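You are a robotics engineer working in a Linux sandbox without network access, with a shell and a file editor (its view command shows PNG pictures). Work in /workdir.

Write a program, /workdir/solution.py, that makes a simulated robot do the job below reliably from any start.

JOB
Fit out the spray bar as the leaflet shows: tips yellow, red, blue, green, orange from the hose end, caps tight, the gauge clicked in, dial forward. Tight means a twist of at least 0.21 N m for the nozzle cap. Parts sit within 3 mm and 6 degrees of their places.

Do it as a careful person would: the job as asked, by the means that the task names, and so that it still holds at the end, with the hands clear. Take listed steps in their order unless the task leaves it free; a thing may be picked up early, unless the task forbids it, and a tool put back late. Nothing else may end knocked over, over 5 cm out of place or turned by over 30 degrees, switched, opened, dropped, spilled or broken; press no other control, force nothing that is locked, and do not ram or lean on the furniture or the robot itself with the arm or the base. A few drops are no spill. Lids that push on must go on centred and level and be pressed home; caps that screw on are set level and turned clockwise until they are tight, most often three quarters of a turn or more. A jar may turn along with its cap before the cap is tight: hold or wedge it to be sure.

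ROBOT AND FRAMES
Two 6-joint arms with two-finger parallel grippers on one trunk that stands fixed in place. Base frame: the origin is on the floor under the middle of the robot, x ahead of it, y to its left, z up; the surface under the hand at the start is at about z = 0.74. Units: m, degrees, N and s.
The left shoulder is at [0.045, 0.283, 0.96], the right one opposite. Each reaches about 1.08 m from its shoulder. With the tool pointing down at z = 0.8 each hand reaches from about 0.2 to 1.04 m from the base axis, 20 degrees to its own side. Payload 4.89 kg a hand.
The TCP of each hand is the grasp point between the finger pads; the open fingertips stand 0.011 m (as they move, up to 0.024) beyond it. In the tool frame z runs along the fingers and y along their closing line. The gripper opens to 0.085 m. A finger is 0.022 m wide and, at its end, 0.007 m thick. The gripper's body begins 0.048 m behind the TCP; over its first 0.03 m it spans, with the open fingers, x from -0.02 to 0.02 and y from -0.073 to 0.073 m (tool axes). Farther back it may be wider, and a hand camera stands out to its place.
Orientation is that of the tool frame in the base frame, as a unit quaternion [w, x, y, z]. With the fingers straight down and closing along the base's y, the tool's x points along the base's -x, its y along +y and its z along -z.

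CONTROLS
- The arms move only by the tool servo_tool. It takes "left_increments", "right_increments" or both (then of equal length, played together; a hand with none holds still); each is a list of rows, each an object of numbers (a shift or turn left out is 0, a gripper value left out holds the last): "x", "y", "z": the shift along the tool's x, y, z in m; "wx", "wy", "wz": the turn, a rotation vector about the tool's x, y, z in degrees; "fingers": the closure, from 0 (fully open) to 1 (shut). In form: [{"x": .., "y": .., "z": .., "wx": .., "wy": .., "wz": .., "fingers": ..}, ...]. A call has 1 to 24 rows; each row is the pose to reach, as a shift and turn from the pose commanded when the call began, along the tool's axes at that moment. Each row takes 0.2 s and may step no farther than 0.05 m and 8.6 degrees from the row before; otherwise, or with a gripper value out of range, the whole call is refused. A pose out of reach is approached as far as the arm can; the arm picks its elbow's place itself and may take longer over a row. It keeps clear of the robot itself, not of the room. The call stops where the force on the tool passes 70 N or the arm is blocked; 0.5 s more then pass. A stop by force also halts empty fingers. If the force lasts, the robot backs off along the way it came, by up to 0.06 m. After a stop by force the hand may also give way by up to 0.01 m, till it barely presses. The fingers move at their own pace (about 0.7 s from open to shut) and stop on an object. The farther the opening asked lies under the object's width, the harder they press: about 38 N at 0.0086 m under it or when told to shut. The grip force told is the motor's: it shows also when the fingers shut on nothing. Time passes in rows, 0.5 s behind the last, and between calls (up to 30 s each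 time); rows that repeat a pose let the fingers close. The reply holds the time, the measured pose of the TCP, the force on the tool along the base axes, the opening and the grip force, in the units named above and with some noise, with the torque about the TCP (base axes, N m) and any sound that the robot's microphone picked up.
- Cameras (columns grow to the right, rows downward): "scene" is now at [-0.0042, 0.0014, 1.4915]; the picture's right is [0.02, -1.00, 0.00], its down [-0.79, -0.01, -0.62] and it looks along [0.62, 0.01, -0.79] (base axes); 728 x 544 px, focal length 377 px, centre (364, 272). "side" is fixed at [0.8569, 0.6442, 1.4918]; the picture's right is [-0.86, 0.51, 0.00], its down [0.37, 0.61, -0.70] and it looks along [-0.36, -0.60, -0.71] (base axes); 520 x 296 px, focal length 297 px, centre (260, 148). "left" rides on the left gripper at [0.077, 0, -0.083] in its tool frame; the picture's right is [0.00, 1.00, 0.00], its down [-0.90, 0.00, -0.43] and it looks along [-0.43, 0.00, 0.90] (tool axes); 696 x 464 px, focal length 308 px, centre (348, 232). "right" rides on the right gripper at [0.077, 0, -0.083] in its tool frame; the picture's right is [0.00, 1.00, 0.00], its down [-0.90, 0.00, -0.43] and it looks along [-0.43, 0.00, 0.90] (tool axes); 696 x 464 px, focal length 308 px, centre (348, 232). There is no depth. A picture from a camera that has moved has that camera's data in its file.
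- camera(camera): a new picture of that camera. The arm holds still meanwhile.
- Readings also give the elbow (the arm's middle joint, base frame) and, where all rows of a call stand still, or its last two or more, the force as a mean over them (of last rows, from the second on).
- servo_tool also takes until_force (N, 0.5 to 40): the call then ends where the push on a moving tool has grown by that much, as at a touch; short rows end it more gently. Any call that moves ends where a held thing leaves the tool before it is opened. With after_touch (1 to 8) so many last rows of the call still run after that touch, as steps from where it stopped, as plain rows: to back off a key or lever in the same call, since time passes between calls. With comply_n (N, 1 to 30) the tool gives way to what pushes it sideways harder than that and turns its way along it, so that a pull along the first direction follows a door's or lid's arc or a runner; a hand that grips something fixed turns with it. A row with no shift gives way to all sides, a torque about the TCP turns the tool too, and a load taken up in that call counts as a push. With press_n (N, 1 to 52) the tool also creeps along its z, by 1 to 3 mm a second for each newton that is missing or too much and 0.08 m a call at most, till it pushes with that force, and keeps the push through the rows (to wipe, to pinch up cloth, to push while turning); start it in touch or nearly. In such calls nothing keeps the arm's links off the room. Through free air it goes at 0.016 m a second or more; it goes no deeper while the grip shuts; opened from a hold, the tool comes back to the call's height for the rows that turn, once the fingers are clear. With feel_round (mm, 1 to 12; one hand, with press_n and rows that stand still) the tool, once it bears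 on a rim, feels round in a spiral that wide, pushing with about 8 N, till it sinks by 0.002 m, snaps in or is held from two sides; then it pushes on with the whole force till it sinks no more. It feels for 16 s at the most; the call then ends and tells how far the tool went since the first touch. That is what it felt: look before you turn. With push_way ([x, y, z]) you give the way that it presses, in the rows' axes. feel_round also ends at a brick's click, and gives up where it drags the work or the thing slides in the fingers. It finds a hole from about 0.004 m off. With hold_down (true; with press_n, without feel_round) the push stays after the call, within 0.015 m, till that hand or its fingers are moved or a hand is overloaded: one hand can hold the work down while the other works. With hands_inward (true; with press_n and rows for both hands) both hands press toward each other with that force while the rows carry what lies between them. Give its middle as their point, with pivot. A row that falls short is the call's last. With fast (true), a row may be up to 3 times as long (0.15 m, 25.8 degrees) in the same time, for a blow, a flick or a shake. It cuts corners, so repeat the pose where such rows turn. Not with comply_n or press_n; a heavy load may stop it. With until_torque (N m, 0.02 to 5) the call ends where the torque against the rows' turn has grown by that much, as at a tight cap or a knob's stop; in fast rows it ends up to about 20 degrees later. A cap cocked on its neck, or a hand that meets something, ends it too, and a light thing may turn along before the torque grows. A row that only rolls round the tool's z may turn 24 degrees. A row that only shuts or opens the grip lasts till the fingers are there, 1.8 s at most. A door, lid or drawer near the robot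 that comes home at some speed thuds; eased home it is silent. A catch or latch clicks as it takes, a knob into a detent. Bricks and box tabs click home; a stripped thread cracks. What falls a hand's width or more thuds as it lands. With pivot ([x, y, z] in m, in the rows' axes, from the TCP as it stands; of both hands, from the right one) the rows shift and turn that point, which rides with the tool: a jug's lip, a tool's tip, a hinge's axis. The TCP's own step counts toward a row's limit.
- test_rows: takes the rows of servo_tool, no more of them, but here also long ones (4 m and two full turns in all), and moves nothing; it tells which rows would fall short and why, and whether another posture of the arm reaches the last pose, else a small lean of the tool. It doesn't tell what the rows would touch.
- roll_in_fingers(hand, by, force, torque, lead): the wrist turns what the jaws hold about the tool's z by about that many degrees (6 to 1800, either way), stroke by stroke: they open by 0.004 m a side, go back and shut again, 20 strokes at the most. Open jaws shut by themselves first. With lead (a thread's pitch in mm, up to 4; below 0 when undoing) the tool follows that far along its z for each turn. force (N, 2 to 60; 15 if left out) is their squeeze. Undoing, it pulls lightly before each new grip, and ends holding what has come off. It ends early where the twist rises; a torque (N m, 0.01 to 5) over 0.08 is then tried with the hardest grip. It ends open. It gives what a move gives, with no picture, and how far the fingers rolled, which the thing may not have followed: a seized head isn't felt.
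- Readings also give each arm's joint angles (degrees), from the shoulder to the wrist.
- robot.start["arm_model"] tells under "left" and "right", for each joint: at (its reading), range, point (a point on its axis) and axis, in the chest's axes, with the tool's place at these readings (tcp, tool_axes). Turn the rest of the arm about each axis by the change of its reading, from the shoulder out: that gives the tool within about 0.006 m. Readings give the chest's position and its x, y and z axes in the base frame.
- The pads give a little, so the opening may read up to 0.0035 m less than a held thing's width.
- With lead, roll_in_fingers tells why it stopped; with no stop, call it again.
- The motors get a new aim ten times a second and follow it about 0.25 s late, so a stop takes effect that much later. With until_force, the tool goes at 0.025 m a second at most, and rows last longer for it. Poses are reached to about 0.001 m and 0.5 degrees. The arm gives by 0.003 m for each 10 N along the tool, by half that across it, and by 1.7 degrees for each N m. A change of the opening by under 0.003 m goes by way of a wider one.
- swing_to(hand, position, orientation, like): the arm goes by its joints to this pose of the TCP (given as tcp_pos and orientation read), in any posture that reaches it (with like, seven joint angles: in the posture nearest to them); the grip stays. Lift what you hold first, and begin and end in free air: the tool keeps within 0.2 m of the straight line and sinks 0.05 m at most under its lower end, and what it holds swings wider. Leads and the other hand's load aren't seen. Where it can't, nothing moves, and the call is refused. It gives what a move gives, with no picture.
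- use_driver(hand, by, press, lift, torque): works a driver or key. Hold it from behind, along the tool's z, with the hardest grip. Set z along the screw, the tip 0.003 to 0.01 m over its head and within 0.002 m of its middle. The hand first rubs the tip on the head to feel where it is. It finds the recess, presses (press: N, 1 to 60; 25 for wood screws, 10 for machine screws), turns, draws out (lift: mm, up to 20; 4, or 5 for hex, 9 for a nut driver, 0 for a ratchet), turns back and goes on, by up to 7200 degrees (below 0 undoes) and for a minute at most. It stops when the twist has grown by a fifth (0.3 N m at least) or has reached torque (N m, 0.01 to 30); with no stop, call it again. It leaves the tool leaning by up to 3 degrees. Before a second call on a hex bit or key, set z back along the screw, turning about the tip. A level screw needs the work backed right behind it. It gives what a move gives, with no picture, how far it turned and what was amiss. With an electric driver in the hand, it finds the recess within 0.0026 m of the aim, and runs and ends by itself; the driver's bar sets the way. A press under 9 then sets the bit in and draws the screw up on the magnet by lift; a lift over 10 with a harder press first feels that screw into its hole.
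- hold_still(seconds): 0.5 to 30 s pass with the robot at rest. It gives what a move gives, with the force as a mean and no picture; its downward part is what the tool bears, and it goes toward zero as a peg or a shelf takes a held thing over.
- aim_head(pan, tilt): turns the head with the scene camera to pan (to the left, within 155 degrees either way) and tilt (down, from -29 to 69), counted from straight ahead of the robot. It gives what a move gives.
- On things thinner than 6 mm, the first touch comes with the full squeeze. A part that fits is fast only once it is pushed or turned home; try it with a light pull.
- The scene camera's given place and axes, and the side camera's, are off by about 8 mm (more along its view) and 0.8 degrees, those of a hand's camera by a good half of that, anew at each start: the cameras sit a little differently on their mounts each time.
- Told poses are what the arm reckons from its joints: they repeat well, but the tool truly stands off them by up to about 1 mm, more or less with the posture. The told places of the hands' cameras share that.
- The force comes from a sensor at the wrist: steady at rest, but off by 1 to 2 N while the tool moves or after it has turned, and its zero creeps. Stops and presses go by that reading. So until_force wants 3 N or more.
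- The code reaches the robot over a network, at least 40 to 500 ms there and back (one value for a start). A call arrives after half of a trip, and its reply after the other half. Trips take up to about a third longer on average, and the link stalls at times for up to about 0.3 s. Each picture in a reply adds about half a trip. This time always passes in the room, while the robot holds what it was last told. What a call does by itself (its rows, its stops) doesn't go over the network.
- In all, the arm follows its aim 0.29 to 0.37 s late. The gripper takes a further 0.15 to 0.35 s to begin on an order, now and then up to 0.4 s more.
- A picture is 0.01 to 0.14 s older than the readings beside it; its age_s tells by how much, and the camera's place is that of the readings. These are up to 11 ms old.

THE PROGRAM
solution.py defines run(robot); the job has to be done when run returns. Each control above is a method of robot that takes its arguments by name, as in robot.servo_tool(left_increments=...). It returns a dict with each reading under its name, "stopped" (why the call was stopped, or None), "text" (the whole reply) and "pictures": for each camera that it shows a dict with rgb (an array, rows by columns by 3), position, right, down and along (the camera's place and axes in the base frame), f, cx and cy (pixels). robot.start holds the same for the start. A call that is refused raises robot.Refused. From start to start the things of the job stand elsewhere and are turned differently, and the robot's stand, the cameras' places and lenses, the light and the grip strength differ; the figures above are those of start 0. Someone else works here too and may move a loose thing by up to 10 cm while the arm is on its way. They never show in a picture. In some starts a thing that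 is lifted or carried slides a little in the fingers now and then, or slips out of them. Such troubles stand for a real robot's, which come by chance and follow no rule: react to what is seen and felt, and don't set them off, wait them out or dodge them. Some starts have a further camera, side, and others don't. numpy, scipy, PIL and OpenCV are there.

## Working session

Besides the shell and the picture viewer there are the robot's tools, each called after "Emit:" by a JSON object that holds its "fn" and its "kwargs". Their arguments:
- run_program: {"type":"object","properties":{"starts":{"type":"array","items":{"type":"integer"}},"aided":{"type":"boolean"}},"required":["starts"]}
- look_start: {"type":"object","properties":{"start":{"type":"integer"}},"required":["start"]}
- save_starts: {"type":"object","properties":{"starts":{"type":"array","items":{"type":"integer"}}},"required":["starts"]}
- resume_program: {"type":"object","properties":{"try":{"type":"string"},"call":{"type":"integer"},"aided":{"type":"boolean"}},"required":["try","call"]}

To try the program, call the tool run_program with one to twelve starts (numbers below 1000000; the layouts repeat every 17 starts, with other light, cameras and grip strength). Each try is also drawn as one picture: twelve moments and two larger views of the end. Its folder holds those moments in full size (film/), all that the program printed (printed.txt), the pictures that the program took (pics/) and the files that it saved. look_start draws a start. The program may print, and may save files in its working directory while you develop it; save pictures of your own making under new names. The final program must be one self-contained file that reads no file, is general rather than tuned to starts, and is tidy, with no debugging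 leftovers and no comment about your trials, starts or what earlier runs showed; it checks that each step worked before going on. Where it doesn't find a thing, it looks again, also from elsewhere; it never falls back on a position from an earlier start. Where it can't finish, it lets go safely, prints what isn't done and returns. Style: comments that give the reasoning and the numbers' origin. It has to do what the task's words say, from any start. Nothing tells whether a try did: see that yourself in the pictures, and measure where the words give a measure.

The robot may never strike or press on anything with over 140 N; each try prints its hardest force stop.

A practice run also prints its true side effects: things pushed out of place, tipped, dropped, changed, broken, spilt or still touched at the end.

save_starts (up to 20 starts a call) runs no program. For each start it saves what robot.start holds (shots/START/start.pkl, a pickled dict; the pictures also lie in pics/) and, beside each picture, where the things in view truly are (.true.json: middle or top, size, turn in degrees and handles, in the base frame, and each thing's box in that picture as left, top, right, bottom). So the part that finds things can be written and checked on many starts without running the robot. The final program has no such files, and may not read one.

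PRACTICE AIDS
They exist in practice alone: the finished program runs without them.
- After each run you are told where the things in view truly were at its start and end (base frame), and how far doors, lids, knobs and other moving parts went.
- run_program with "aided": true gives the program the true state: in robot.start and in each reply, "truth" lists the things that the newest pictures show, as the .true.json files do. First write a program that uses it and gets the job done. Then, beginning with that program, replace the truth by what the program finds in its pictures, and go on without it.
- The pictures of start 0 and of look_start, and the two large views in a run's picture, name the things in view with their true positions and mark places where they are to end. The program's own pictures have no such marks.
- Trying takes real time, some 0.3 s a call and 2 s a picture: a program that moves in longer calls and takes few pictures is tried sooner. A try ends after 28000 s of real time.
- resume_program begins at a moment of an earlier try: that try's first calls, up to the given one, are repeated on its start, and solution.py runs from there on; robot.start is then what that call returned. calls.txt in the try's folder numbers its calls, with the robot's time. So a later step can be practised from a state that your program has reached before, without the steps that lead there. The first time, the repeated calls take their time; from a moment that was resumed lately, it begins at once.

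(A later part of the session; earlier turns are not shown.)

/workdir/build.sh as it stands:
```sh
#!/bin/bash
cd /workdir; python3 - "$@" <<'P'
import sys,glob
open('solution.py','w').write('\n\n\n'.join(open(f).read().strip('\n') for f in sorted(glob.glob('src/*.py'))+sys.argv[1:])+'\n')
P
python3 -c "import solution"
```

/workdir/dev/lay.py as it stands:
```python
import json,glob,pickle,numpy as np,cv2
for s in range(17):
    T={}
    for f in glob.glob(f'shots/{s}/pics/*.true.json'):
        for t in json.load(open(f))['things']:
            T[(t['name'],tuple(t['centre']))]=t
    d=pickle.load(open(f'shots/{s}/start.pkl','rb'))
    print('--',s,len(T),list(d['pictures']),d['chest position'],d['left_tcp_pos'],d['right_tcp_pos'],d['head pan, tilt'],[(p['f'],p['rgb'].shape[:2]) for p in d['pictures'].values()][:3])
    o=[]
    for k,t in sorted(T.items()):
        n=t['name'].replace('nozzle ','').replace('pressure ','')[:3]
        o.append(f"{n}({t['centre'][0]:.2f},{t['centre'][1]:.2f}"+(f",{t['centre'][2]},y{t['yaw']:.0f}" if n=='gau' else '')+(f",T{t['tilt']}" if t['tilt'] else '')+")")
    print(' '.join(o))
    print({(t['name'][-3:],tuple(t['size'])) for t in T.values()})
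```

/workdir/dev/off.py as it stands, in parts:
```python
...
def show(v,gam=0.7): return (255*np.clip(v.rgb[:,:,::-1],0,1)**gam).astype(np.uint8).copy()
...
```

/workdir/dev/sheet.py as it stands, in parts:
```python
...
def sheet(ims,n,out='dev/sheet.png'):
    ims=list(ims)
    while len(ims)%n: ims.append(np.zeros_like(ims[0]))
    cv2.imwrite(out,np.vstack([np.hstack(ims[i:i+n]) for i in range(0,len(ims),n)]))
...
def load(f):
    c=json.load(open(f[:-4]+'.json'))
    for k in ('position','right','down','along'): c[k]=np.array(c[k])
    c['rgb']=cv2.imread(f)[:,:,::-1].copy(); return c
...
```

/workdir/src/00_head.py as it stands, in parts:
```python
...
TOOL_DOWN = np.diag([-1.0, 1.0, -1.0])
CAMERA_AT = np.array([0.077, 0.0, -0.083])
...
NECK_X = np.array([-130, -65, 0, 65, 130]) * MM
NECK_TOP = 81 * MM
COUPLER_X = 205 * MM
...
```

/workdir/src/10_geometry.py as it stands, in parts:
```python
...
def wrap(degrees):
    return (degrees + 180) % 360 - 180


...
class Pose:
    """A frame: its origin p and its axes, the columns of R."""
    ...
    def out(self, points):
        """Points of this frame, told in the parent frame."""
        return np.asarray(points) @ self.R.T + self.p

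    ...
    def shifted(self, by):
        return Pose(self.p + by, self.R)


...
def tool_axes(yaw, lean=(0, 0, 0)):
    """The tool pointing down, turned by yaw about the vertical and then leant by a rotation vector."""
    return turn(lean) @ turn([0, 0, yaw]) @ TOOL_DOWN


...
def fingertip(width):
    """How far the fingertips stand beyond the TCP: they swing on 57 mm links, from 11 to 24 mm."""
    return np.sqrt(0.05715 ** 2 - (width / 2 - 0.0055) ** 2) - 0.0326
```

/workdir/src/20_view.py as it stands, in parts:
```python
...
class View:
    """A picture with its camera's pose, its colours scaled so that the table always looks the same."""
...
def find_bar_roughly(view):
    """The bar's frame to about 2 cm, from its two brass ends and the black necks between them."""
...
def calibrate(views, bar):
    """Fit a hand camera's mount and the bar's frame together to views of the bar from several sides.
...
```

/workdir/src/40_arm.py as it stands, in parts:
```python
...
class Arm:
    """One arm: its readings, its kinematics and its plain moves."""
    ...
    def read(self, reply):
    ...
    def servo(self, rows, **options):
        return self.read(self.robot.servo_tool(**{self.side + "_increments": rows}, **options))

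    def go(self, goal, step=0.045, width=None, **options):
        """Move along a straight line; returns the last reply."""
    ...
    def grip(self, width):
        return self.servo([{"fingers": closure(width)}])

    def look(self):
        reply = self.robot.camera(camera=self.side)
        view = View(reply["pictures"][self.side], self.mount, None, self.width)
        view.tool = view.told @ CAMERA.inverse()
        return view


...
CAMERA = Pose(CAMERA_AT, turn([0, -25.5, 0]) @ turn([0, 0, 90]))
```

```bash
cd /workdir && python3 dev/lay.py | cut -c1-700 | grep -v '^{' ; cat dev/sheet.py
```

```text
-- 0 16 ['scene', 'right', 'left', 'side'] [-0.0, -0.0, 0.96] [0.5771, 0.2296, 1.0242] [0.7123, -0.287, 1.0123] [1.0, 51.8] [(377.2, (544, 728)), (308.2, (464, 696)), (308.2, (464, 696))]
blu(0.78,-0.03,T102) gre(0.55,-0.32) cap(0.46,-0.28) cap(0.51,0.01) cap(0.71,0.37) cap(0.74,-0.06) cap(0.75,0.06) str(0.42,0.08) str(0.51,0.39) str(0.57,0.25) str(0.58,0.31) str(0.72,-0.21) ora(0.68,-0.42) gau(0.61,-0.30,0.776,y101) red(0.44,-0.08) yel(0.57,-0.07,T102)
-- 1 16 ['scene', 'right', 'left', 'side'] [0.0, 0.0002, 0.96] [0.5357, 0.1648, 1.0271] [0.5208, -0.2064, 1.0389] [0.9, 53.3] [(309.5, (544, 728)), (308.2, (464, 696)), (308.2, (464, 696))]
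blu(0.73,-0.33) gre(0.48,-0.20) cap(0.41,0.20) cap(0.62,0.36) cap(0.69,0.01) cap(0.69,-0.24) cap(0.70,0.19) str(0.42,-0.07) str(0.48,0.34) str(0.53,0.39) str(0.64,0.25) str(0.72,0.31) ora(0.57,0.11) gau(0.61,-0.35,0.776,y113) red(0.54,-0.26) yel(0.67,-0.12)
-- 2 16 ['scene', 'right', 'left', 'side'] [-0.0, -0.0, 0.9602] [0.6993, 0.3422, 1.0534] [0.5748, -0.2012, 1.082] [7.2, 47.3] [(277.0, (544, 728)), (308.2, (464, 696)), (308.2, (464, 696))]
blu(0.83,-0.10) gre(0.85,-0.16) cap(0.72,0.44) cap(0.77,0.37) cap(0.77,0.14) cap(0.82,0.21) cap(0.83,0.10) str(0.55,0.03) str(0.67,0.10) str(0.68,0.40) str(0.80,0.27) str(0.81,-0.03) ora(0.61,-0.24) gau(0.76,0.04,0.754,y-177,T90) red(0.56,-0.12) yel(0.75,-0.14)
-- 3 16 ['scene', 'right', 'left', 'side'] [0.0002, -0.0, 0.9601] [0.5216, 0.2048, 1.1061] [0.5996, -0.1869, 1.0842] [4.4, 49.2] [(317.3, (544, 728)), (308.2, (464, 696)), (308.2, (464, 696))]
blu(0.56,-0.01) gre(0.68,0.05) cap(0.46,0.20) cap(0.51,-0.23) cap(0.51,0.12) cap(0.73,0.37) cap(0.91,-0.21) str(0.67,0.19) str(0.76,0.48) str(0.79,-0.14) str(0.79,0.00,T83) str(0.83,0.11) ora(0.57,-0.17) gau(0.79,-0.32,0.776,y-19) red(0.56,0.08) yel(0.67,-0.08)
-- 4 16 ['scene', 'right', 'left', 'side'] [0.0, -0.0, 0.96] [0.4915, 0.2693, 1.0878] [0.6025, -0.2026, 1.1063] [11.9, 49.0] [(282.7, (544, 728)), (308.2, (464, 696)), (308.2, (464, 696))]
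blu(0.80,-0.19) gre(0.76,0.00) cap(0.53,-0.10) cap(0.80,0.50) cap(0.83,0.16) cap(0.83,0.04) cap(0.94,0.28) str(0.61,0.35) str(0.65,0.08,T82) str(0.76,0.28) str(0.78,0.10,T82) str(0.80,0.11) ora(0.78,-0.06) gau(0.85,-0.05,0.776,y89) red(0.81,0.28) yel(0.67,-0.03)
-- 5 16 ['scene', 'right', 'left', 'side'] [-0.0001, 0.0001, 0.9601] [0.4987, 0.2565, 1.0903] [0.5488, -0.1142, 1.1082] [1.1, 51.7] [(286.0, (544, 728)), (308.2, (464, 696)), (308.2, (464, 696))]
blu(0.71,-0.11,T31) gre(0.40,-0.09) cap(0.38,-0.06) cap(0.47,0.10) cap(0.68,0.29) cap(0.68,-0.24) cap(0.92,0.26) str(0.49,0.21) str(0.51,0.25) str(0.63,0.40) str(0.71,0.17) str(0.73,-0.06) ora(0.49,-0.06) gau(0.59,-0.27,0.776,y-151) red(0.80,0.18) yel(0.48,-0.00)
-- 6 16 ['scene', 'right', 'left', 'side'] [-0.0002, -0.0, 0.96] [0.6492, 0.4614, 1.0548] [0.5422, -0.1412, 1.109] [16.4, 48.7] [(293.8, (544, 728)), (308.2, (464, 696)), (308.2, (464, 696))]
blu(0.67,0.22,T102) gre(0.42,0.02) cap(0.56,0.56) cap(0.63,-0.11) cap(0.71,0.53) cap(0.73,-0.15) cap(0.81,0.41) str(0.44,0.10) str(0.47,0.29) str(0.54,0.39) str(0.56,0.13) str(0.70,0.11) ora(0.51,-0.15) gau(0.72,0.02,0.776,y146) red(0.66,0.16) yel(0.63,-0.10)
-- 7 16 ['scene', 'right', 'left', 'side'] [0.0001, 0.0001, 0.9599] [0.5343, 0.1692, 1.1184] [0.5601, -0.2263, 1.0717] [0.1, 49.1] [(334.2, (544, 728)), (308.2, (464, 696)), (308.2, (464, 696))]
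blu(0.74,0.06) gre(0.47,-0.26) cap(0.45,0.31) cap(0.50,-0.27) cap(0.78,0.26) cap(0.86,-0.34) cap(0.87,0.25) str(0.49,-0.14) str(0.58,0.23) str(0.64,0.03) str(0.67,0.31) str(0.75,0.13) ora(0.53,-0.35) gau(0.70,-0.27,0.776,y-133) red(0.75,0.00) yel(0.74,-0.14)
-- 8 16 ['scene', 'right', 'left', 'side'] [0.0002, -0.0001, 0.9601] [0.5467, 0.2498, 1.1008] [0.5336, -0.1708, 1.0286] [4.6, 48.5] [(327.6, (544, 728)), (308.2, (464, 696)), (308.2, (464, 696))]
blu(0.51,-0.08,T102) gre(0.69,-0.03) cap(0.71,-0.26) cap(0.72,0.26) cap(0.75,0.34) cap(0.80,-0.07) cap(0.85,0.36) str(0.56,0.04) str(0.57,0.21) str(0.59,0.33) str(0.68,0.18) str(0.82,0.12) ora(0.55,-0.24) gau(0.81,-0.32,0.776,y-11) red(0.80,0.25) yel(0.77,-0.17)
-- 9 16 ['scene', 'right', 'left', 'side'] [0.0002, 0.0001, 0.96] [0.5434, 0.3125, 1.1158] [0.5173, -0.2166, 1.0397] [-0.3, 49.0] [(276.2, (544, 728)), (308.2, (464, 696)), (308.2, (464, 696))]
blu(0.66,-0.32) gre(0.66,-0.18) cap(0.46,0.10) cap(0.73,0.34) cap(0.81,0.33) cap(0.81,0.01) cap(0.85,-0.30) str(0.55,-0.01) str(0.64,0.34) str(0.67,0.09) str(0.81,0.09) str(0.84,0.14) ora(0.64,-0.11) gau(0.83,-0.14,0.776,y-114) red(0.54,-0.09) yel(0.54,0.09)
-- 10 16 ['scene', 'right', 'left', 'side'] [-0.0, 0.0001, 0.96] [0.4741, -0.0084, 1.1212] [0.376, -0.4163, 1.0853] [-15.2, 48.9] [(277.2, (544, 728)), (308.2, (464, 696)), (308.2, (464, 696))]
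blu(0.50,-0.43) gre(0.47,-0.17) cap(0.46,-0.05) cap(0.49,-0.15) cap(0.57,-0.60) cap(0.62,0.09) cap(0.82,-0.61) str(0.48,-0.37) str(0.60,-0.09,T82) str(0.60,-0.18) str(0.74,-0.06) str(0.76,-0.13) ora(0.74,-0.48) gau(0.79,-0.40,0.776,y-26) red(0.61,-0.33) yel(0.72,-0.14)
-- 11 16 ['scene', 'right', 'left', 'side'] [-0.0, -0.0001, 0.9599] [0.5187, 0.2136, 1.1213] [0.5931, -0.2159, 1.1012] [9.6, 50.2] [(320.7, (544, 728)), (308.2, (464, 696)), (308.2, (464, 696))]
blu(0.74,0.24) gre(0.52,0.32) cap(0.54,-0.17) cap(0.64,-0.17) cap(0.69,0.47) cap(0.79,0.28) cap(0.82,0.53) str(0.59,0.50) str(0.61,0.30) str(0.69,0.36) str(0.75,0.01) str(0.80,0.18) ora(0.59,-0.03) gau(0.55,-0.24,0.776,y14) red(0.47,-0.04) yel(0.60,0.16,T180)
-- 12 16 ['scene', 'right', 'left', 'side'] [0.0001, 0.0002, 0.9599] [0.6133, 0.1004, 1.025] [0.6545, -0.3413, 1.0455] [-10.6, 51.4] [(332.0, (544, 728)), (308.2, (464, 696)), (308.2, (464, 696))]
blu(0.72,-0.29) gre(0.78,-0.13) cap(0.42,-0.16) cap(0.76,-0.22) cap(0.76,-0.09) cap(0.79,0.23) cap(0.80,0.03) str(0.56,0.05) str(0.63,-0.20) str(0.68,0.27) str(0.70,0.16) str(0.71,0.20) ora(0.54,-0.33) gau(0.56,-0.41,0.776,y57) red(0.72,0.00) yel(0.73,-0.18)
-- 13 16 ['scene', 'right', 'left', 'side'] [0.0002, 0.0002, 0.9599] [0.6206, 0.4178, 1.117] [0.5531, -0.0865, 1.0314] [9.2, 51.2] [(311.1, (544, 728)), (308.2, (464, 696)), (308.2, (464, 696))]
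blu(0.68,0.05,T102) gre(0.43,0.32) cap(0.45,-0.20) cap(0.55,0.40) cap(0.62,-0.13) cap(0.66,0.37) cap(0.71,0.14) str(0.42,0.28) str(0.46,0.11) str(0.48,0.40) str(0.58,0.53) str(0.75,0.04) ora(0.51,-0.24) gau(0.74,-0.06,0.776,y-93) red(0.57,0.12) yel(0.44,-0.07)
-- 14 16 ['scene', 'right', 'left', 'side'] [-0.0001, -0.0001, 0.9599] [0.5165, 0.2174, 1.0806] [0.5821, -0.1688, 1.0396] [-1.9, 50.1] [(359.6, (544, 728)), (308.2, (464, 696)), (308.2, (464, 696))]
blu(0.56,-0.33) gre(0.56,-0.29) cap(0.49,-0.33) cap(0.57,0.35) cap(0.75,0.08) cap(0.80,-0.02) cap(0.80,0.14) str(0.52,0.23) str(0.68,0.32) str(0.71,-0.16) str(0.71,0.22) str(0.80,0.26) ora(0.74,-0.06) gau(0.66,-0.45,0.776,y90) red(0.52,-0.19) yel(0.50,0.02)
-- 15 16 ['scene', 'right', 'left', 'side'] [-0.0003, 0.0, 0.96] [0.5222, 0.2025, 1.0502] [0.6955, -0.3546, 1.0361] [3.2, 52.3] [(301.2, (544, 728)), (308.2, (464, 696)), (308.2, (464, 696))]
blu(0.72,-0.06) gre(0.43,-0.06) cap(0.40,-0.10) cap(0.58,0.39) cap(0.61,0.30) cap(0.68,-0.27) cap(0.78,0.21) str(0.47,0.12) str(0.51,-0.09) str(0.53,0.31) str(0.75,-0.01) str(0.79,-0.01) ora(0.47,0.05) gau(0.68,-0.40,0.776,y48) red(0.81,-0.24) yel(0.58,-0.26)
-- 16 16 ['scene', 'right', 'left', 'side'] [-0.0, 0.0001, 0.9599] [0.5254, 0.3143, 1.0426] [0.5463, -0.1261, 1.0513] [1.6, 48.3] [(342.7, (544, 728)), (308.2, (464, 696)), (308.2, (464, 696))]
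blu(0.73,-0.42) gre(0.64,-0.34) cap(0.52,0.20) cap(0.53,0.10) cap(0.78,0.28) cap(0.81,-0.41) cap(0.81,-0.18) str(0.63,0.02) str(0.68,0.38) str(0.69,0.04) str(0.77,0.04) str(0.85,0.32) ora(0.82,-0.07) gau(0.76,-0.27,0.776,y17) red(0.67,0.29) yel(0.58,-0.26)
import cv2,numpy as np,glob,sys
def sheet(ims,n,out='dev/sheet.png'):
    ims=list(ims)
    while len(ims)%n: ims.append(np.zeros_like(ims[0]))
    cv2.imwrite(out,np.vstack([np.hstack(ims[i:i+n]) for i in range(0,len(ims),n)]))
import json
def load(f):
    c=json.load(open(f[:-4]+'.json'))
    for k in ('position','right','down','along'): c[k]=np.array(c[k])
    c['rgb']=cv2.imread(f)[:,:,::-1].copy(); return c
def proj(c,P):
    d=np.asarray(P,float)-c['position']; z=d@c['along']
    return np.stack([c['cx']+c['f']*(d@c['right'])/z,c['cy']+c['f']*(d@c['down'])/z],-1)
def crop(im,u,v,h,size=400,gain=1):
    k=size/(2*h)
    M=np.array([[-k,0,size/2+k*u],[0,-k,size/2+k*v]])
    return np.clip(cv2.warpAffine(im,M,(size,size),flags=cv2.INTER_CUBIC).astype(float)*gain,0,255).astype(np.uint8)
def zoom(f,P,r,size=400,gain=1.5):
    c=load(f) if isinstance(f,str) else f
    u,v=proj(c,P); h=c['f']*r/((np.array(P)-c['position'])@c['along'])
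    return crop(c['rgb'][:,:,::-1].copy(),u,v,h,size,gain)
from scipy.spatial.transform import Rotation as Rot
import pickle
def loadc(f,cal=None):
    c=load(f); cal=cal or pickle.load(open('dev/cal0.pkl','rb')); x=cal['left' if 'left' in f else 'right']
    Rm=np.stack([c['right'],c['down'],c['along']],1); R2=Rm@Rot.from_rotvec(np.radians(x[3:6])).as_matrix()
    c['position']=c['position']+Rm@x[:3]/1000; c['right'],c['down'],c['along']=R2.T; c['cx']-=.5; c['cy']-=.5; return c
def rect(c,o,ex,ey,w,h,res=0.25,grid=10,gam=0.6):
    a,b=np.meshgrid(np.arange(0,w,res),np.arange(0,h,res))
    W=np.array(o)+a[...,None]*np.array(ex)/1000+b[...,None]*np.array(ey)/1000; uv=proj(c,W).astype(np.float32)
    im=cv2.remap(c['rgb'][:,:,::-1],uv[...,0],uv[...,1],cv2.INTER_CUBIC); im=(255*(im/255)**gam).astype(np.uint8)
    if grid:
        g=int(round(grid/res)); im[::g,::3]=(0,0,255); im[::3,::g]=(0,0,255)
    return im
```

View /workdir/start0/pics/000_scene.png

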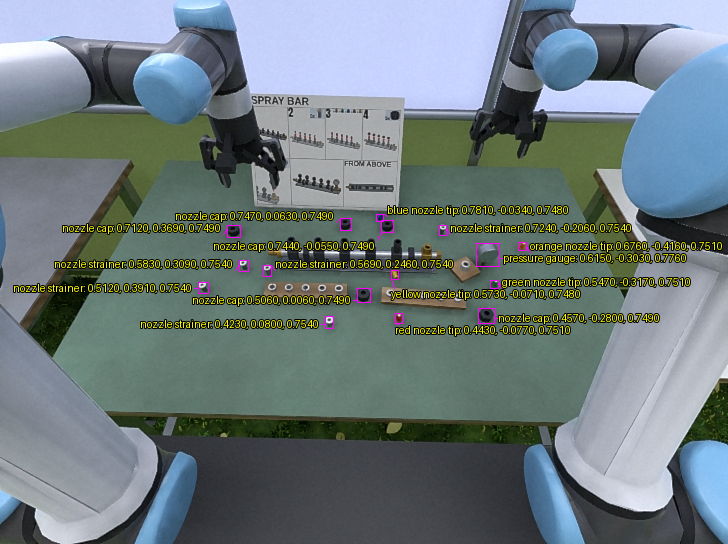

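```bash
cd /workdir && python3 - <<'P'
import pickle
l=pickle.load(open('runs/008_start9/log.pkl','rb'))
for t in l['truth'][:3]: print(t)
print(l['left'],l['right'])
d=pickle.load(open('shots/0/start.pkl','rb'))
print(d.keys()); print(d['arm_model']['left'])
P
cat runs/008_start9/calls.txt | head -20; ls runs/008_start9
```

```text
{'name': 'nozzle strainer', 'centre': [0.639, 0.34, 0.754], 'size': [0.018, 0.018, 0.028], 'yaw': 168.0, 'tilt': 0, 'foot_top_z': [0.74, 0.768]}
{'name': 'yellow nozzle tip', 'centre': [0.541, 0.086, 0.751], 'size': [0.018, 0.018, 0.022], 'yaw': 7.0, 'tilt': 0, 'foot_top_z': [0.74, 0.762]}
{'name': 'nozzle strainer', 'centre': [0.667, 0.087, 0.754], 'size': [0.018, 0.018, 0.028], 'yaw': 36.0, 'tilt': 0, 'foot_top_z': [0.74, 0.768]}
{'mount': array([-1.79031281,  1.31210567,  9.00579172, -0.00971647,  0.02723012,
        0.86271086]), 'bar': (array([0.71585174, 0.05555315, 0.73941215]), array([[ 0.001122  ,  0.99999937,  0.        ],
       [-0.99999937,  0.001122  ,  0.        ],
       [ 0.        ,  0.        ,  1.        ]]))} {'mount': array([-1.22321356,  0.4222496 , -1.66041974,  0.41317004,  0.35710803,
        0.13226515]), 'bar': (array([0.71580443, 0.05472684, 0.73939678]), array([[-0.00261922,  0.99999657,  0.        ],
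       [-0.99999657, -0.00261922, -0.        ],
       [-0.        ,  0.        ,  1.        ]]))}
dict_keys(['stopped', 'text', 'time', 'left_tcp_pos', 'left_orientation', 'left_contact_force', 'left_moment', 'left_width', 'left_grip_force', 'left_joint angles', 'left_elbow', 'right_tcp_pos', 'right_orientation', 'right_contact_force', 'right_moment', 'right_width', 'right_grip_force', 'right_joint angles', 'right_elbow', 'chest position', 'chest axes', 'head pan, tilt', 'pictures', 'arm_model'])
{'at': [6.14, 8.05, 0.0, 98.95, 107.0, 89.92, 6.18], 'range': [[-170.0, 170.0], [-95.0, 112.0], [0.0, 0.0], [2.0, 164.0], [-66.0, 273.0], [-170.0, 170.0], [-175.0, 175.0]], 'point': [[0.06, 0.42, 0.0], [0.0452, 0.2828, 0.0], [0.0452, 0.2828, 0.0], [0.1184, 0.4067, 0.4208], [0.4912, 0.3666, 0.3062], [0.4776, 0.2403, 0.3062], [0.577, 0.2295, 0.2062]], 'axis': [[0.0, 0.0, -1.0], [0.1069, 0.9943, 0.0], [0.0, 0.0, 0.0], [0.1069, 0.9943, 0.0], [-0.1069, -0.9943, 0.0], [0.9943, -0.1069, 0.0], [0.0001, 0.0014, 1.0]], 'slides': [False, False, False, False, False, False, False], 'tcp': [0.577, 0.2293, 0.0642], 'tool_axes': [[-1.0, -0.0007, 0.0001], [-0.0007, 1.0, -0.0014], [-0.0001, -0.0014, -1.0]]}
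1 2.1 s servo_tool
2 4.6 s servo_tool
3 4.7 s camera
4 8.6 s servo_tool
5 8.7 s camera
6 11.7 s servo_tool
7 11.8 s camera
8 15.2 s servo_tool
9 15.2 s camera
10 18.4 s servo_tool
11 18.5 s camera
12 20.1 s servo_tool
13 20.2 s camera
14 22.8 s servo_tool
15 22.9 s camera
16 28.4 s servo_tool
17 28.5 s camera
18 30.8 s servo_tool
19 30.9 s camera
20 32.2 s servo_tool
calls.txt
film
film.png
log.pkl
pics
printed.txt
solution.py
```

```bash
cd /workdir && cat > dev/t_phys.py <<'E'
import pickle
np.set_printoptions(suppress=True,linewidth=200,precision=4)
def camera_pose(target, distance, R):
    return Pose(target - R @ (CAMERA.R[:, 2] * distance + CAMERA_AT), R)

def settle(a, g, **o):
    r = a.go(g, **o)
    for _ in range(3):
        if r['stopped'] or np.abs(a.pose.p - g.p).max() < 0.0006: break
        r = a.go(g, **o)
    return r

def run(robot):
    arms = [Arm(robot, "left"), Arm(robot, "right")]
    truth = robot.start.get('truth')
    def park(a): a.go(Pose([0.45, 0.58 * a.sign, 1.1], TOOL_DOWN))
    for a in arms: park(a)
    pic = robot.camera(camera="scene")
    bar0 = find_bar_roughly(View(pic["pictures"]["scene"]))
    for a in arms:
        target = bar0.out([0.04 - 0.06 * a.sign, 0, NECK_TOP])
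        views = []; rel = []
        for yaw, lean, dist in ((0, 0, 0.24), (80, 0, 0.22), (0, 20, 0.22), (-90, 25, 0.24), (-90, 0, 0.22), (-160, 0, 0.24)):
            R = tool_axes(yaw * a.sign, [-lean * a.sign, 0, 0])
            g = camera_pose(target, dist, R); a.go(g)
            views.append(a.look()); rel.append(views[-1].tool.p - a.pose.p)
        a.mount, a.bar, e = calibrate(views, bar0)
        a.bias = np.mean(rel, 0); print(a.side, a.bar.p, a.bias, np.std(rel, 0))
        park(a)
    pickle.dump({a.side: dict(mount=a.mount, bar=(a.bar.p, a.bar.R), bias=a.bias) for a in arms}, open('log.pkl', 'wb'))
    cur = [None]
    def carry(t, u, seat, height, depth, width, opening, yaw=None, pyaw=0):
        c = np.array(t['centre']); a = arms[0] if c[1] > 0 else arms[1]
        if cur[0] not in (None, a): park(cur[0])
        cur[0] = a
        top = t['foot_top_z'][1]
        z = top - depth + fingertip(width)
        if yaw is None: yaw = 0
        R = tool_axes(yaw)
        a.go(Pose([c[0], c[1], 0.92], R), width=opening)
        a.go(Pose([c[0], c[1], z + 0.03], R)); a.look()
        r = settle(a, Pose([c[0], c[1], z], R), until_force=6)
        a.grip(0); print(t['name'], 'grip', a.side, a.width, a.grip_force, a.force, a.pose.p - [c[0], c[1], z], r['stopped'])
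        below = a.pose.p[2] - t['foot_top_z'][0]
        a.go(Pose([c[0], c[1], 0.95], R)); a.look()
        p = a.bar.out([u, 0, 0]) - a.bias; R = tool_axes(pyaw)
        a.go(Pose([p[0], p[1], 0.95], R))
        settle(a, Pose([p[0], p[1], height + below + 0.004], R)); a.look()
        r = a.go(Pose([p[0], p[1], seat + below], R), until_force=5)
        print('  down', r['stopped'], 'foot', a.pose.p[2] - below, a.pose.p[:2] - p[:2], a.force, a.width)
        return a
    def away(a, w):
        a.grip(w); a.go(a.pose.shifted([0, 0, 0.03])); a.look(); a.go(a.pose.shifted([0, 0, 0.08]))
    of = lambda n: sorted([t for t in truth if n in t['name']], key=lambda t: -t['centre'][1])
    for t, u in zip(of('strainer'), NECK_X):
        a = carry(t, u, 0.821 - 0.028 + 0.007, 0.821, 0.006, 0.018, 0.03); away(a, 0.03)
    for n, u in zip(('yellow', 'red', 'blue', 'green', 'orange'), NECK_X):
        a = carry(of(n)[0], u, 0.816, 0.823, 0.012, 0.0115, 0.026); away(a, 0.026)
    for i, (t, u) in enumerate(zip(of('cap'), NECK_X)):
        a = carry(t, u, 0.805, 0.842, 0.014, 0.031, 0.046)
        for k in range(2):
            r = a.read(robot.roll_in_fingers(hand=a.side, by=720, force=15, torque=[0.3, 0.25, 0.35, 0.3, 0.4][i], lead=1.5))
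            print(r['text'][:900] if i == 0 else (r['stopped'], a.pose.p, r['text'][-400:]))
            break
        away(a, 0.046)
    t = of('gauge')[0]
    y = wrap(t['yaw'])   # dial normal = yaw-90; tool y along dial normal when tool yaw = yaw-180
    a = carry(t, COUPLER_X, 0.785, 0.806, 0.035, 0.022, 0.04, yaw=y, pyaw=-90)
    r = a.servo([{}] * 10, press_n=30); print(r['text'])
    r = a.go(a.pose.shifted([0, 0, 0.004]), until_force=5); print(r['text'])
    away(a, 0.04); park(a)
E
./build.sh dev/t_phys.py
```

```text
(no output)
```

Emit:
{"fn": "run_program", "kwargs": {"starts": [1], "aided": true}}

```text
start 1: the program ran to its end; ended at 642 s after 301 calls; force stops 0; side effects: none; picture: runs/009_start1/film.png
truly, at the start (base frame, m): nozzle strainer middle [0.425, -0.071, 0.754], turned 100.0 degrees; yellow nozzle tip middle [0.669, -0.12, 0.751], turned -18.0 degrees; nozzle strainer middle [0.638, 0.249, 0.754], turned -171.0 degrees; red nozzle tip middle [0.54, -0.259, 0.751], turned -131.0 degrees; nozzle strainer middle [0.533, 0.389, 0.754], turned 68.0 degrees; blue nozzle tip middle [0.733, -0.33, 0.751], turned -131.0 degrees; nozzle strainer middle [0.72, 0.312, 0.754], turned 84.0 degrees; green nozzle tip middle [0.477, -0.202, 0.751], turned -109.0 degrees; nozzle strainer middle [0.484, 0.342, 0.754], turned 151.0 degrees; orange nozzle tip middle [0.572, 0.108, 0.751], turned 10.0 degrees; nozzle cap middle [0.625, 0.356, 0.749], turned 3.0 degrees; nozzle cap middle [0.699, 0.194, 0.749], turned 123.0 degrees; nozzle cap middle [0.408, 0.2, 0.749], turned 72.0 degrees; nozzle cap middle [0.686, 0.013, 0.749], turned -115.0 degrees; nozzle cap middle [0.687, -0.245, 0.749], turned 139.0 degrees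; pressure gauge middle [0.615, -0.354, 0.776], turned 113.0 degrees
truly, at the end (base frame, m): nozzle strainer middle [0.615, -0.075, 0.81], turned 103.0 degrees; nozzle strainer middle [0.615, -0.01, 0.81], turned -165.0 degrees; red nozzle tip middle [0.615, 0.121, 0.831], turned -131.0 degrees; nozzle strainer middle [0.615, 0.185, 0.81], turned 73.0 degrees; blue nozzle tip middle [0.614, 0.055, 0.831], turned -121.0 degrees; nozzle strainer middle [0.614, 0.055, 0.81], turned 82.0 degrees; green nozzle tip middle [0.615, -0.01, 0.831], turned -109.0 degrees; nozzle strainer middle [0.615, 0.12, 0.81], turned 151.0 degrees; orange nozzle tip middle [0.615, -0.074, 0.831], turned 10.0 degrees; nozzle cap middle [0.615, 0.185, 0.824], turned 0.0 degrees; nozzle cap middle [0.615, 0.055, 0.824], turned 121.0 degrees; nozzle cap middle [0.615, 0.12, 0.824], turned 71.0 degrees; nozzle cap middle [0.615, -0.01, 0.824], turned -120.0 degrees; nozzle cap middle [0.615, -0.075, 0.824], turned 130.0 degrees; pressure gauge middle [0.615, -0.15, 0.828], turned -90.0 degrees; gauge holder middle [0.562, -0.361, 0.754], turned -115.0 degrees
y([ 0.6152, -0.0749,  0.8426]), 'rce: [0.1, -0.2, -0.8]\nright_mean force: [-0.03, -0.24, -0.83]\nright_moment: [0.03, 0.02, 0.01]\nright_width: 0.0476\nright_grip_force: 0.0\nright_joint angles: [20.0, 32.2, 0.0, 94.6, 126.8, 90.0, 20.0]\nright_elbow: [0.2699, -0.3359, 1.3198]\nchest position: [0.0, 0.0002, 0.96]\nchest axes: [[1.0, 0.0, 0.0], [0.0, 1.0, 0.0], [0.0, 0.0, 1.0]]\nhead pan, tilt: [0.9, 53.3]\nfingers rolled: 720.0\nstrokes: 6')
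pressure gauge grip right 0.0221 21.6 [-0.2  0.4 -0.2] [-0.0004  0.0002 -0.0001] None
  down stopped in row 1 (right hand): the force on the tool changed by as much as was asked; the commanded pose now lies on the row's line, as far along as the tool got foot 0.7920999999999999 [-0.     -0.0005] [-0.8 -1.  -1.7] 0.0221
time: 633.9
left_tcp_pos: [0.4491, 0.5796, 1.1008]
left_orientation: [0.001, 0.002, 1.0, -0.001]
left_contact_force: [-0.1, 0.4, 0.0]
left_mean force: [0.23, 0.38, -0.24]
left_moment: [-0.07, -0.02, -0.01]
left_width: 0.0456
left_grip_force: 0.1
left_joint angles: [-40.9, -12.4, 0.0, 107.2, 94.7, 89.9, -41.1]
left_elbow: [-0.005, 0.3551, 1.375]
right_tcp_pos: [0.6149, -0.1493, 0.8383]
right_orientation: [-0.001, 0.707, 0.707, 0.001]
right_contact_force: [-5.5, -0.1, 20.1]
right_mean force: [-5.4, -1.76, 18.16]
right_moment: [0.03, 0.12, -0.03]
right_width: 0.0221
right_grip_force: 21.8
right_joint angles: [13.4, 28.6, 0.0, 101.6, 130.2, 89.8, 103.3]
right_elbow: [0.2561, -0.3661, 1.3331]
right joints allow a turn about the tool's z of: [70.0, -270.0]
chest position: [-0.0005, 0.0003, 0.96]
chest axes: [[1.0, 0.0, 0.0006], [0.0, 1.0, -0.0001], [-0.0006, 0.0001, 1.0]]
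head pan, tilt: [0.9, 53.3]
time: 634.8
left_tcp_pos: [0.4493, 0.5796, 1.1007]
left_orientation: [0.0, 0.002, 1.0, -0.001]
left_contact_force: [0.4, 0.6, -0.2]
left_moment: [-0.09, 0.06, 0.0]
left_width: 0.0456
left_grip_force: 0.0
left_joint angles: [-40.9, -12.4, 0.0, 107.2, 94.7, 89.9, -41.1]
left_elbow: [-0.005, 0.3551, 1.375]
right_tcp_pos: [0.6148, -0.1493, 0.8383]
right_orientation: [-0.001, 0.707, 0.707, 0.001]
right_contact_force: [-2.8, 1.1, 11.5]
right_moment: [0.01, 0.07, -0.03]
right_width: 0.0221
right_grip_force: 21.6
right_joint angles: [13.4, 28.6, 0.0, 101.6, 130.2, 89.8, 103.3]
right_elbow: [0.2561, -0.3661, 1.3331]
right joints allow a turn about the tool's z of: [70.0, -270.0]
chest position: [-0.0003, 0.0003, 0.96]
chest axes: [[1.0, 0.0, 0.0003], [0.0, 1.0, -0.0001], [-0.0003, 0.0001, 1.0]]
head pan, tilt: [0.9, 53.3]
```

```bash
cd /workdir && cut -c1-260 runs/009_start1/printed.txt | head -70; grep -n roll runs/009_start1/calls.txt; tail -22 runs/009_start1/calls.txt
```

```text
left [0.6152 0.0557 0.7402] [ 0.0001  0.0006 -0.0006] [0.0003 0.0003 0.0002]
right [0.6148 0.0556 0.74  ] [ 0.0002  0.0003 -0.    ] [0.0003 0.0002 0.0002]
nozzle strainer grip left 0.0173 22.1 [-0.4 -0.3 -0.2] [-0.0003 -0.0004  0.0001] None
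  down None foot 0.8004 [0.0002 0.0003] [0.1 0.9 0.6] 0.0173
nozzle strainer grip left 0.0177 21.7 [-0.6 -0.5  0.9] [-0.0006  0.0002 -0.0003] None
  down stopped in row 1 (left hand): the force on the tool changed by as much as was asked; the commanded pose now lies on the row's line, as far along as the tool got foot 0.8196 [-0.      0.0004] [-0.2 -0.4 -0.3] 0.0177
nozzle strainer grip left 0.0173 21.2 [ 0.4  0.5 -0.1] [0.0005 0.0001 0.0007] None
  down None foot 0.8003 [-0.0005 -0.0001] [0.4 0.  0.6] 0.0173
nozzle strainer grip left 0.0173 21.7 [-0.1  0.1  0.2] [-0.0001  0.0001 -0.    ] None
  down None foot 0.8007 [0.0004 0.0003] [-0.4  0.4  1. ] 0.0173
nozzle strainer grip right 0.0173 22.0 [ 0.   0.2 -0.2] [ 0.     -0.0002  0.0002] None
  down None foot 0.8008000000000001 [-0.0004  0.0001] [ 2.  -0.6  1. ] 0.0173
yellow nozzle tip grip right 0.0119 21.7 [ 0.2 -0.4  0. ] [ 0.0001  0.0006 -0.0001] None
  down stopped in row 1 (right hand): the force on the tool changed by as much as was asked; the commanded pose now lies on the row's line, as far along as the tool got foot 0.8222 [ 0.0002 -0.0001] [-0.2  0.5  0.6] 0.0119
red nozzle tip grip right 0.0119 21.5 [ 0.6 -0.2  0.8] [-0.0001  0.     -0.0004] None
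  down stopped in row 1 (right hand): the force on the tool changed by as much as was asked; the commanded pose now lies on the row's line, as far along as the tool got foot 0.8198 [ 0.0002 -0.    ] [0.  0.1 0.6] 0.0119
blue nozzle tip grip right 0.0119 21.0 [0.  0.7 0.2] [ 0.0003 -0.0006  0.0002] None
  down stopped in row 1 (right hand): the force on the tool changed by as much as was asked; the commanded pose now lies on the row's line, as far along as the tool got foot 0.8195999999999999 [-0.0003 -0.0008] [-0.4  0.3  0.5] 0.0119
green nozzle tip grip right 0.0119 22.0 [-1.2 -0.1 -0.4] [ 0.0002 -0.0004 -0.0001] None
  down stopped in row 1 (right hand): the force on the tool changed by as much as was asked; the commanded pose now lies on the row's line, as far along as the tool got foot 0.8196 [-0.0003 -0.0005] [-0.5 -0.1  0.8] 0.0119
orange nozzle tip grip left 0.0116 21.9 [ 0.2 -0.2 -0.4] [-0.0003 -0.0002  0.0004] None
  down stopped in row 1 (left hand): the force on the tool changed by as much as was asked; the commanded pose now lies on the row's line, as far along as the tool got foot 0.8198 [0.0004 0.0002] [ 0.8 -0.3  0.5] 0.0116
nozzle cap grip left 0.0303 22.2 [ 0.  -0.6  0.3] [0.     0.0006 0.0003] None
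  down stopped in row 1 (left hand): the force on the tool changed by as much as was asked; the commanded pose now lies on the row's line, as far along as the tool got foot 0.8197 [-0.001  -0.0004] [ 0.5 -0.7  0.6] 0.0303
time: 319.6
left_tcp_pos: [0.6152, 0.1849, 0.8433]
left_orientation: [-0.002, -0.001, 1.0, -0.002]
left_contact_force: [-0.2, -0.1, 0.3]
left_mean force: [-0.05, -0.08, 0.29]
left_moment: [0.01, -0.03, -0.01]
left_width: 0.0456
left_grip_force: 0.1
left_joint angles: [10.0, 26.6, 0.0, 103.9, 130.3, 89.8, 10.1]
left_elbow: [0.246, 0.3801, 1.34]
right_tcp_pos: [0.4521, -0.581, 1.0992]
right_orientation: [-0.002, 0.0, 1.0, 0.002]
right_contact_force: [-1.0, 0.2, -0.3]
right_mean force: [-0.95, 0.28, -0.36]
right_moment: [-0.05, -0.14, 0.0]
right_width: 0.0255
right_grip_force: 0.0
right_joint angles: [-40.8, -11.8, 0.0, 106.8, 94.7, 90.0, -40.8]
right_elbow: [-0.0009, -0.3579, 1.3761]
chest position: [0.0, 0.0002, 0.96]
chest axes: [[1.0, 0.0, 0.0], [0.0, 1.0, 0.0], [0.0, 0.0, 1.0]]
head pan, tilt: [0.9, 53.3]
fingers rolled: 720.0
strokes: 6
nozzle cap grip left 0.0323 21.7 [ 0.1 -0.3  0.4] [-0.0004  0.0004  0.0003] None
  down stopped in row 1 (left hand): the force on the tool changed by as much as was asked; the commanded pose now lies on the row's line, as far along as the tool got foot 0.82 [-0.0003 -0.0002] [0.3 0.1 1.8] 0.032
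(None, array([0.6149, 0.1197, 0.8438]), '0.2, -0.5, -0.6]\nright_mean force: [-0.17, -0.57, -0.39]\nright_moment: [0.04, -0.04, -0.02]\nright_width: 0.0255\nright_grip_force: 0.1\nright_joint angles: [-40.8, -11.8, 0.0, 106.8, 94.7, 90.0, -40.8]\nright_elbow: 
nozzle cap grip left 0.0303 22.1 [-0.2  0.4 -0.9] [-0.0003  0.     -0.0001] None
  down stopped in row 1 (left hand): the force on the tool changed by as much as was asked; the commanded pose now lies on the row's line, as far along as the tool got foot 0.8197000000000001 [ 0.0006 -0.0002] [ 0.   0.5 -0.4] 0.0303
(None, array([0.6151, 0.0548, 0.8439]), '[-0.8, -0.3, 0.0]\nright_mean force: [-0.95, -0.2, -0.06]\nright_moment: [0.04, -0.14, -0.01]\nright_width: 0.0255\nright_grip_force: 0.0\nright_joint angles: [-40.8, -11.8, 0.0, 106.8, 94.7, 90.0, -40.8]\nright_elbow: 
nozzle cap grip left 0.0303 22.1 [0.2 0.2 0. ] [0.0001 0.0003 0.    ] None
  down stopped in row 1 (left hand): the force on the tool changed by as much as was asked; the commanded pose now lies on the row's line, as far along as the tool got foot 0.8196 [ 0.0003 -0.0005] [0.5 0.2 1. ] 0.0303
(None, array([ 0.6153, -0.0104,  0.8427]), '[-0.2, -0.5, -0.6]\nright_mean force: [-0.37, -0.49, -0.68]\nright_moment: [0.07, -0.04, 0.0]\nright_width: 0.0255\nright_grip_force: 0.0\nright_joint angles: [-40.8, -11.8, 0.0, 106.8, 94.7, 90.0, -40.7]\nright_elbo
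nozzle cap grip right 0.0326 21.2 [0.1 0.1 0.4] [0.0006 0.0001 0.    ] None
  down stopped in row 1 (right hand): the force on the tool changed by as much as was asked; the commanded pose now lies on the row's line, as far along as the tool got foot 0.8194999999999999 [ 0.0005 -0.0001] [-0.4  0.1  0.2] 0.032
(None, array([ 0.6152, -0.0749,  0.8426]), 'rce: [0.1, -0.2, -0.8]\nright_mean force: [-0.03, -0.24, -0.83]\nright_moment: [0.03, 0.02, 0.01]\nright_width: 0.0476\nright_grip_force: 0.0\nright_joint angles: [20.0, 32.2, 0.0, 94.6, 126.8, 90.0, 20.0]\nright_elb
pressure gauge grip right 0.0221 21.6 [-0.2  0.4 -0.2] [-0.0004  0.0002 -0.0001] None
  down stopped in row 1 (right hand): the force on the tool changed by as much as was asked; the commanded pose now lies on the row's line, as far along as the tool got foot 0.7920999999999999 [-0.     -0.0005] [-0.8 -1.  -1.7] 0.0221
time: 633.9
left_tcp_pos: [0.4491, 0.5796, 1.1008]
left_orientation: [0.001, 0.002, 1.0, -0.001]
left_contact_force: [-0.1, 0.4, 0.0]
left_mean force: [0.23, 0.38, -0.24]
left_moment: [-0.07, -0.02, -0.01]
left_width: 0.0456
left_grip_force: 0.1
204:204 319.6 s roll_in_fingers
221:221 391.3 s roll_in_fingers
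237:237 462.6 s roll_in_fingers
256:256 525.3 s roll_in_fingers
274:274 604.1 s roll_in_fingers
280 612.9 s servo_tool
281 613.0 s camera
282 615.0 s servo_tool
283 615.9 s servo_tool
284 616.8 s servo_tool
285 618.1 s servo_tool
286 619.6 s servo_tool
287 619.7 s camera
288 624.9 s servo_tool
289 626.4 s servo_tool
290 627.5 s servo_tool
291 628.4 s servo_tool
292 629.3 s servo_tool
293 629.4 s camera
294 631.2 s servo_tool
295 633.9 s servo_tool
296 634.8 s servo_tool
297 636.5 s servo_tool
298 637.4 s servo_tool
299 637.5 s camera
300 638.7 s servo_tool
301 641.8 s servo_tool
```

View /workdir/runs/009_start1/film.png

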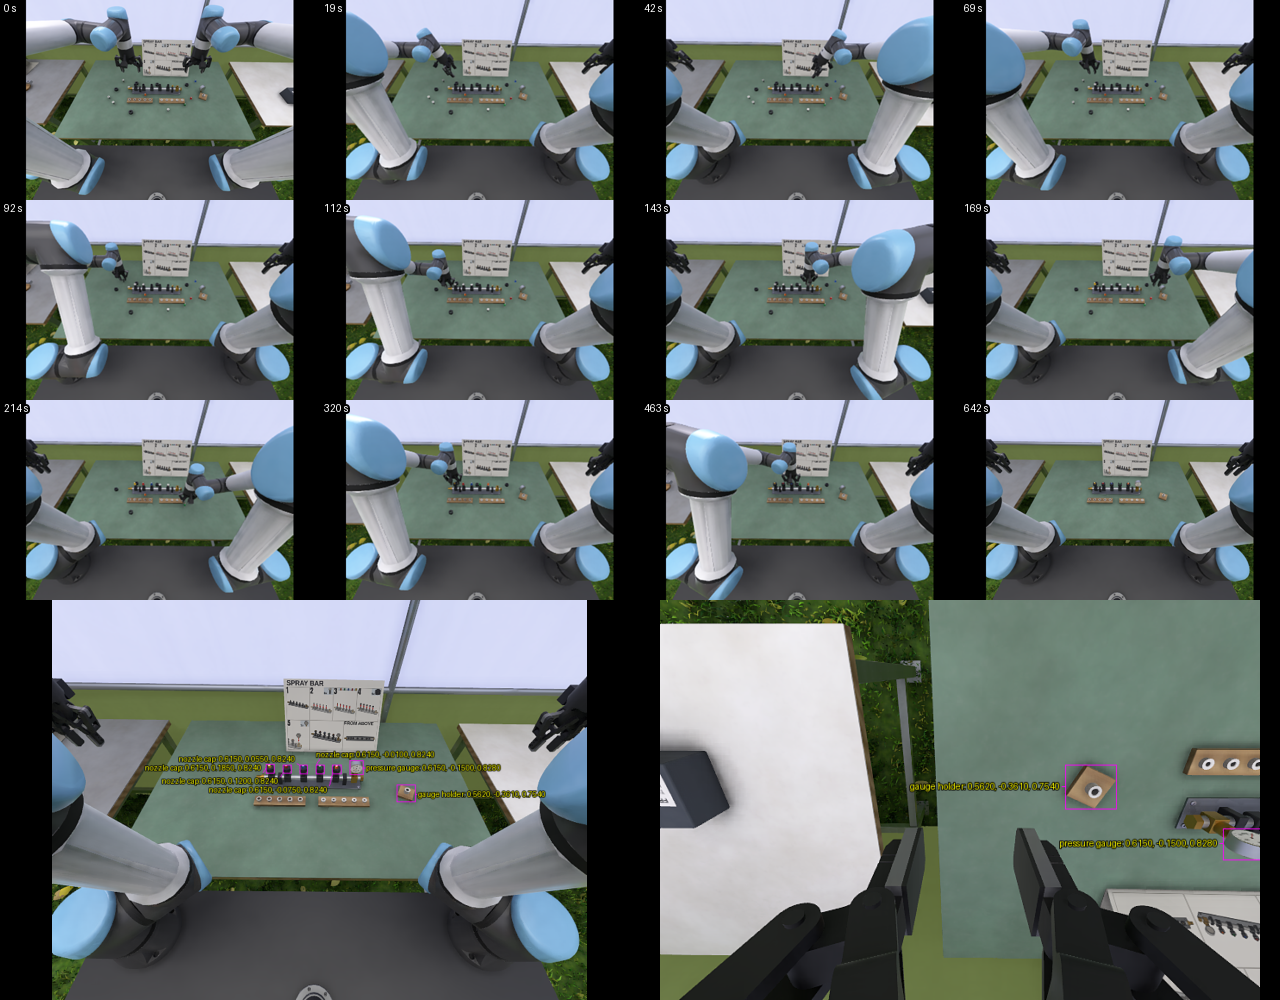

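```bash
cd /workdir && ls runs/009_start1/pics/*.png | wc -l && ls runs/009_start1/pics/*.png | sed 's/.*\///' | tr '\n' ' ' && python3 - <<'P'
exec(open('dev/off.py').read())
fs=sorted(glob.glob('runs/009_start1/pics/*t.png'))[14:]
ims=[]
for k in (0,1,5,6,10,15):
    for f in fs[4*k:4*k+4]:
        v=View(load(f)); ims.append(cv2.resize(show(v)[170:350,228:468],None,fx=1.4,fy=1.4,interpolation=cv2.INTER_CUBIC))
sheet(ims,4)
P
```

```text
81
000_left.png 000_right.png 000_scene.png 000_side.png 004_scene.png 006_left.png 009_left.png 011_left.png 014_left.png 016_left.png 018_left.png 022_right.png 025_right.png 027_right.png 030_right.png 032_right.png 034_right.png 039_left.png 044_left.png 048_left.png 052_left.png 057_left.png 062_left.png 066_left.png 070_left.png 075_left.png 081_left.png 087_left.png 092_left.png 096_left.png 101_left.png 105_left.png 109_left.png 115_right.png 120_right.png 124_right.png 129_right.png 133_right.png 139_right.png 144_right.png 148_right.png 153_right.png 159_right.png 164_right.png 168_right.png 173_right.png 177_right.png 182_right.png 186_right.png 191_right.png 195_right.png 199_right.png 204_right.png 209_left.png 214_left.png 217_left.png 221_left.png 226_left.png 230_left.png 233_left.png 239_left.png 243_left.png 247_left.png 251_left.png 258_left.png 262_left.png 266_left.png 269_left.png 275_left.png 279_left.png 285_left.png 289_left.png 295_left.png 301_right.png 305_right.png 308_right.png 314_right.png 318_right.png 324_right.png 330_right.png 337_right.png 
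```

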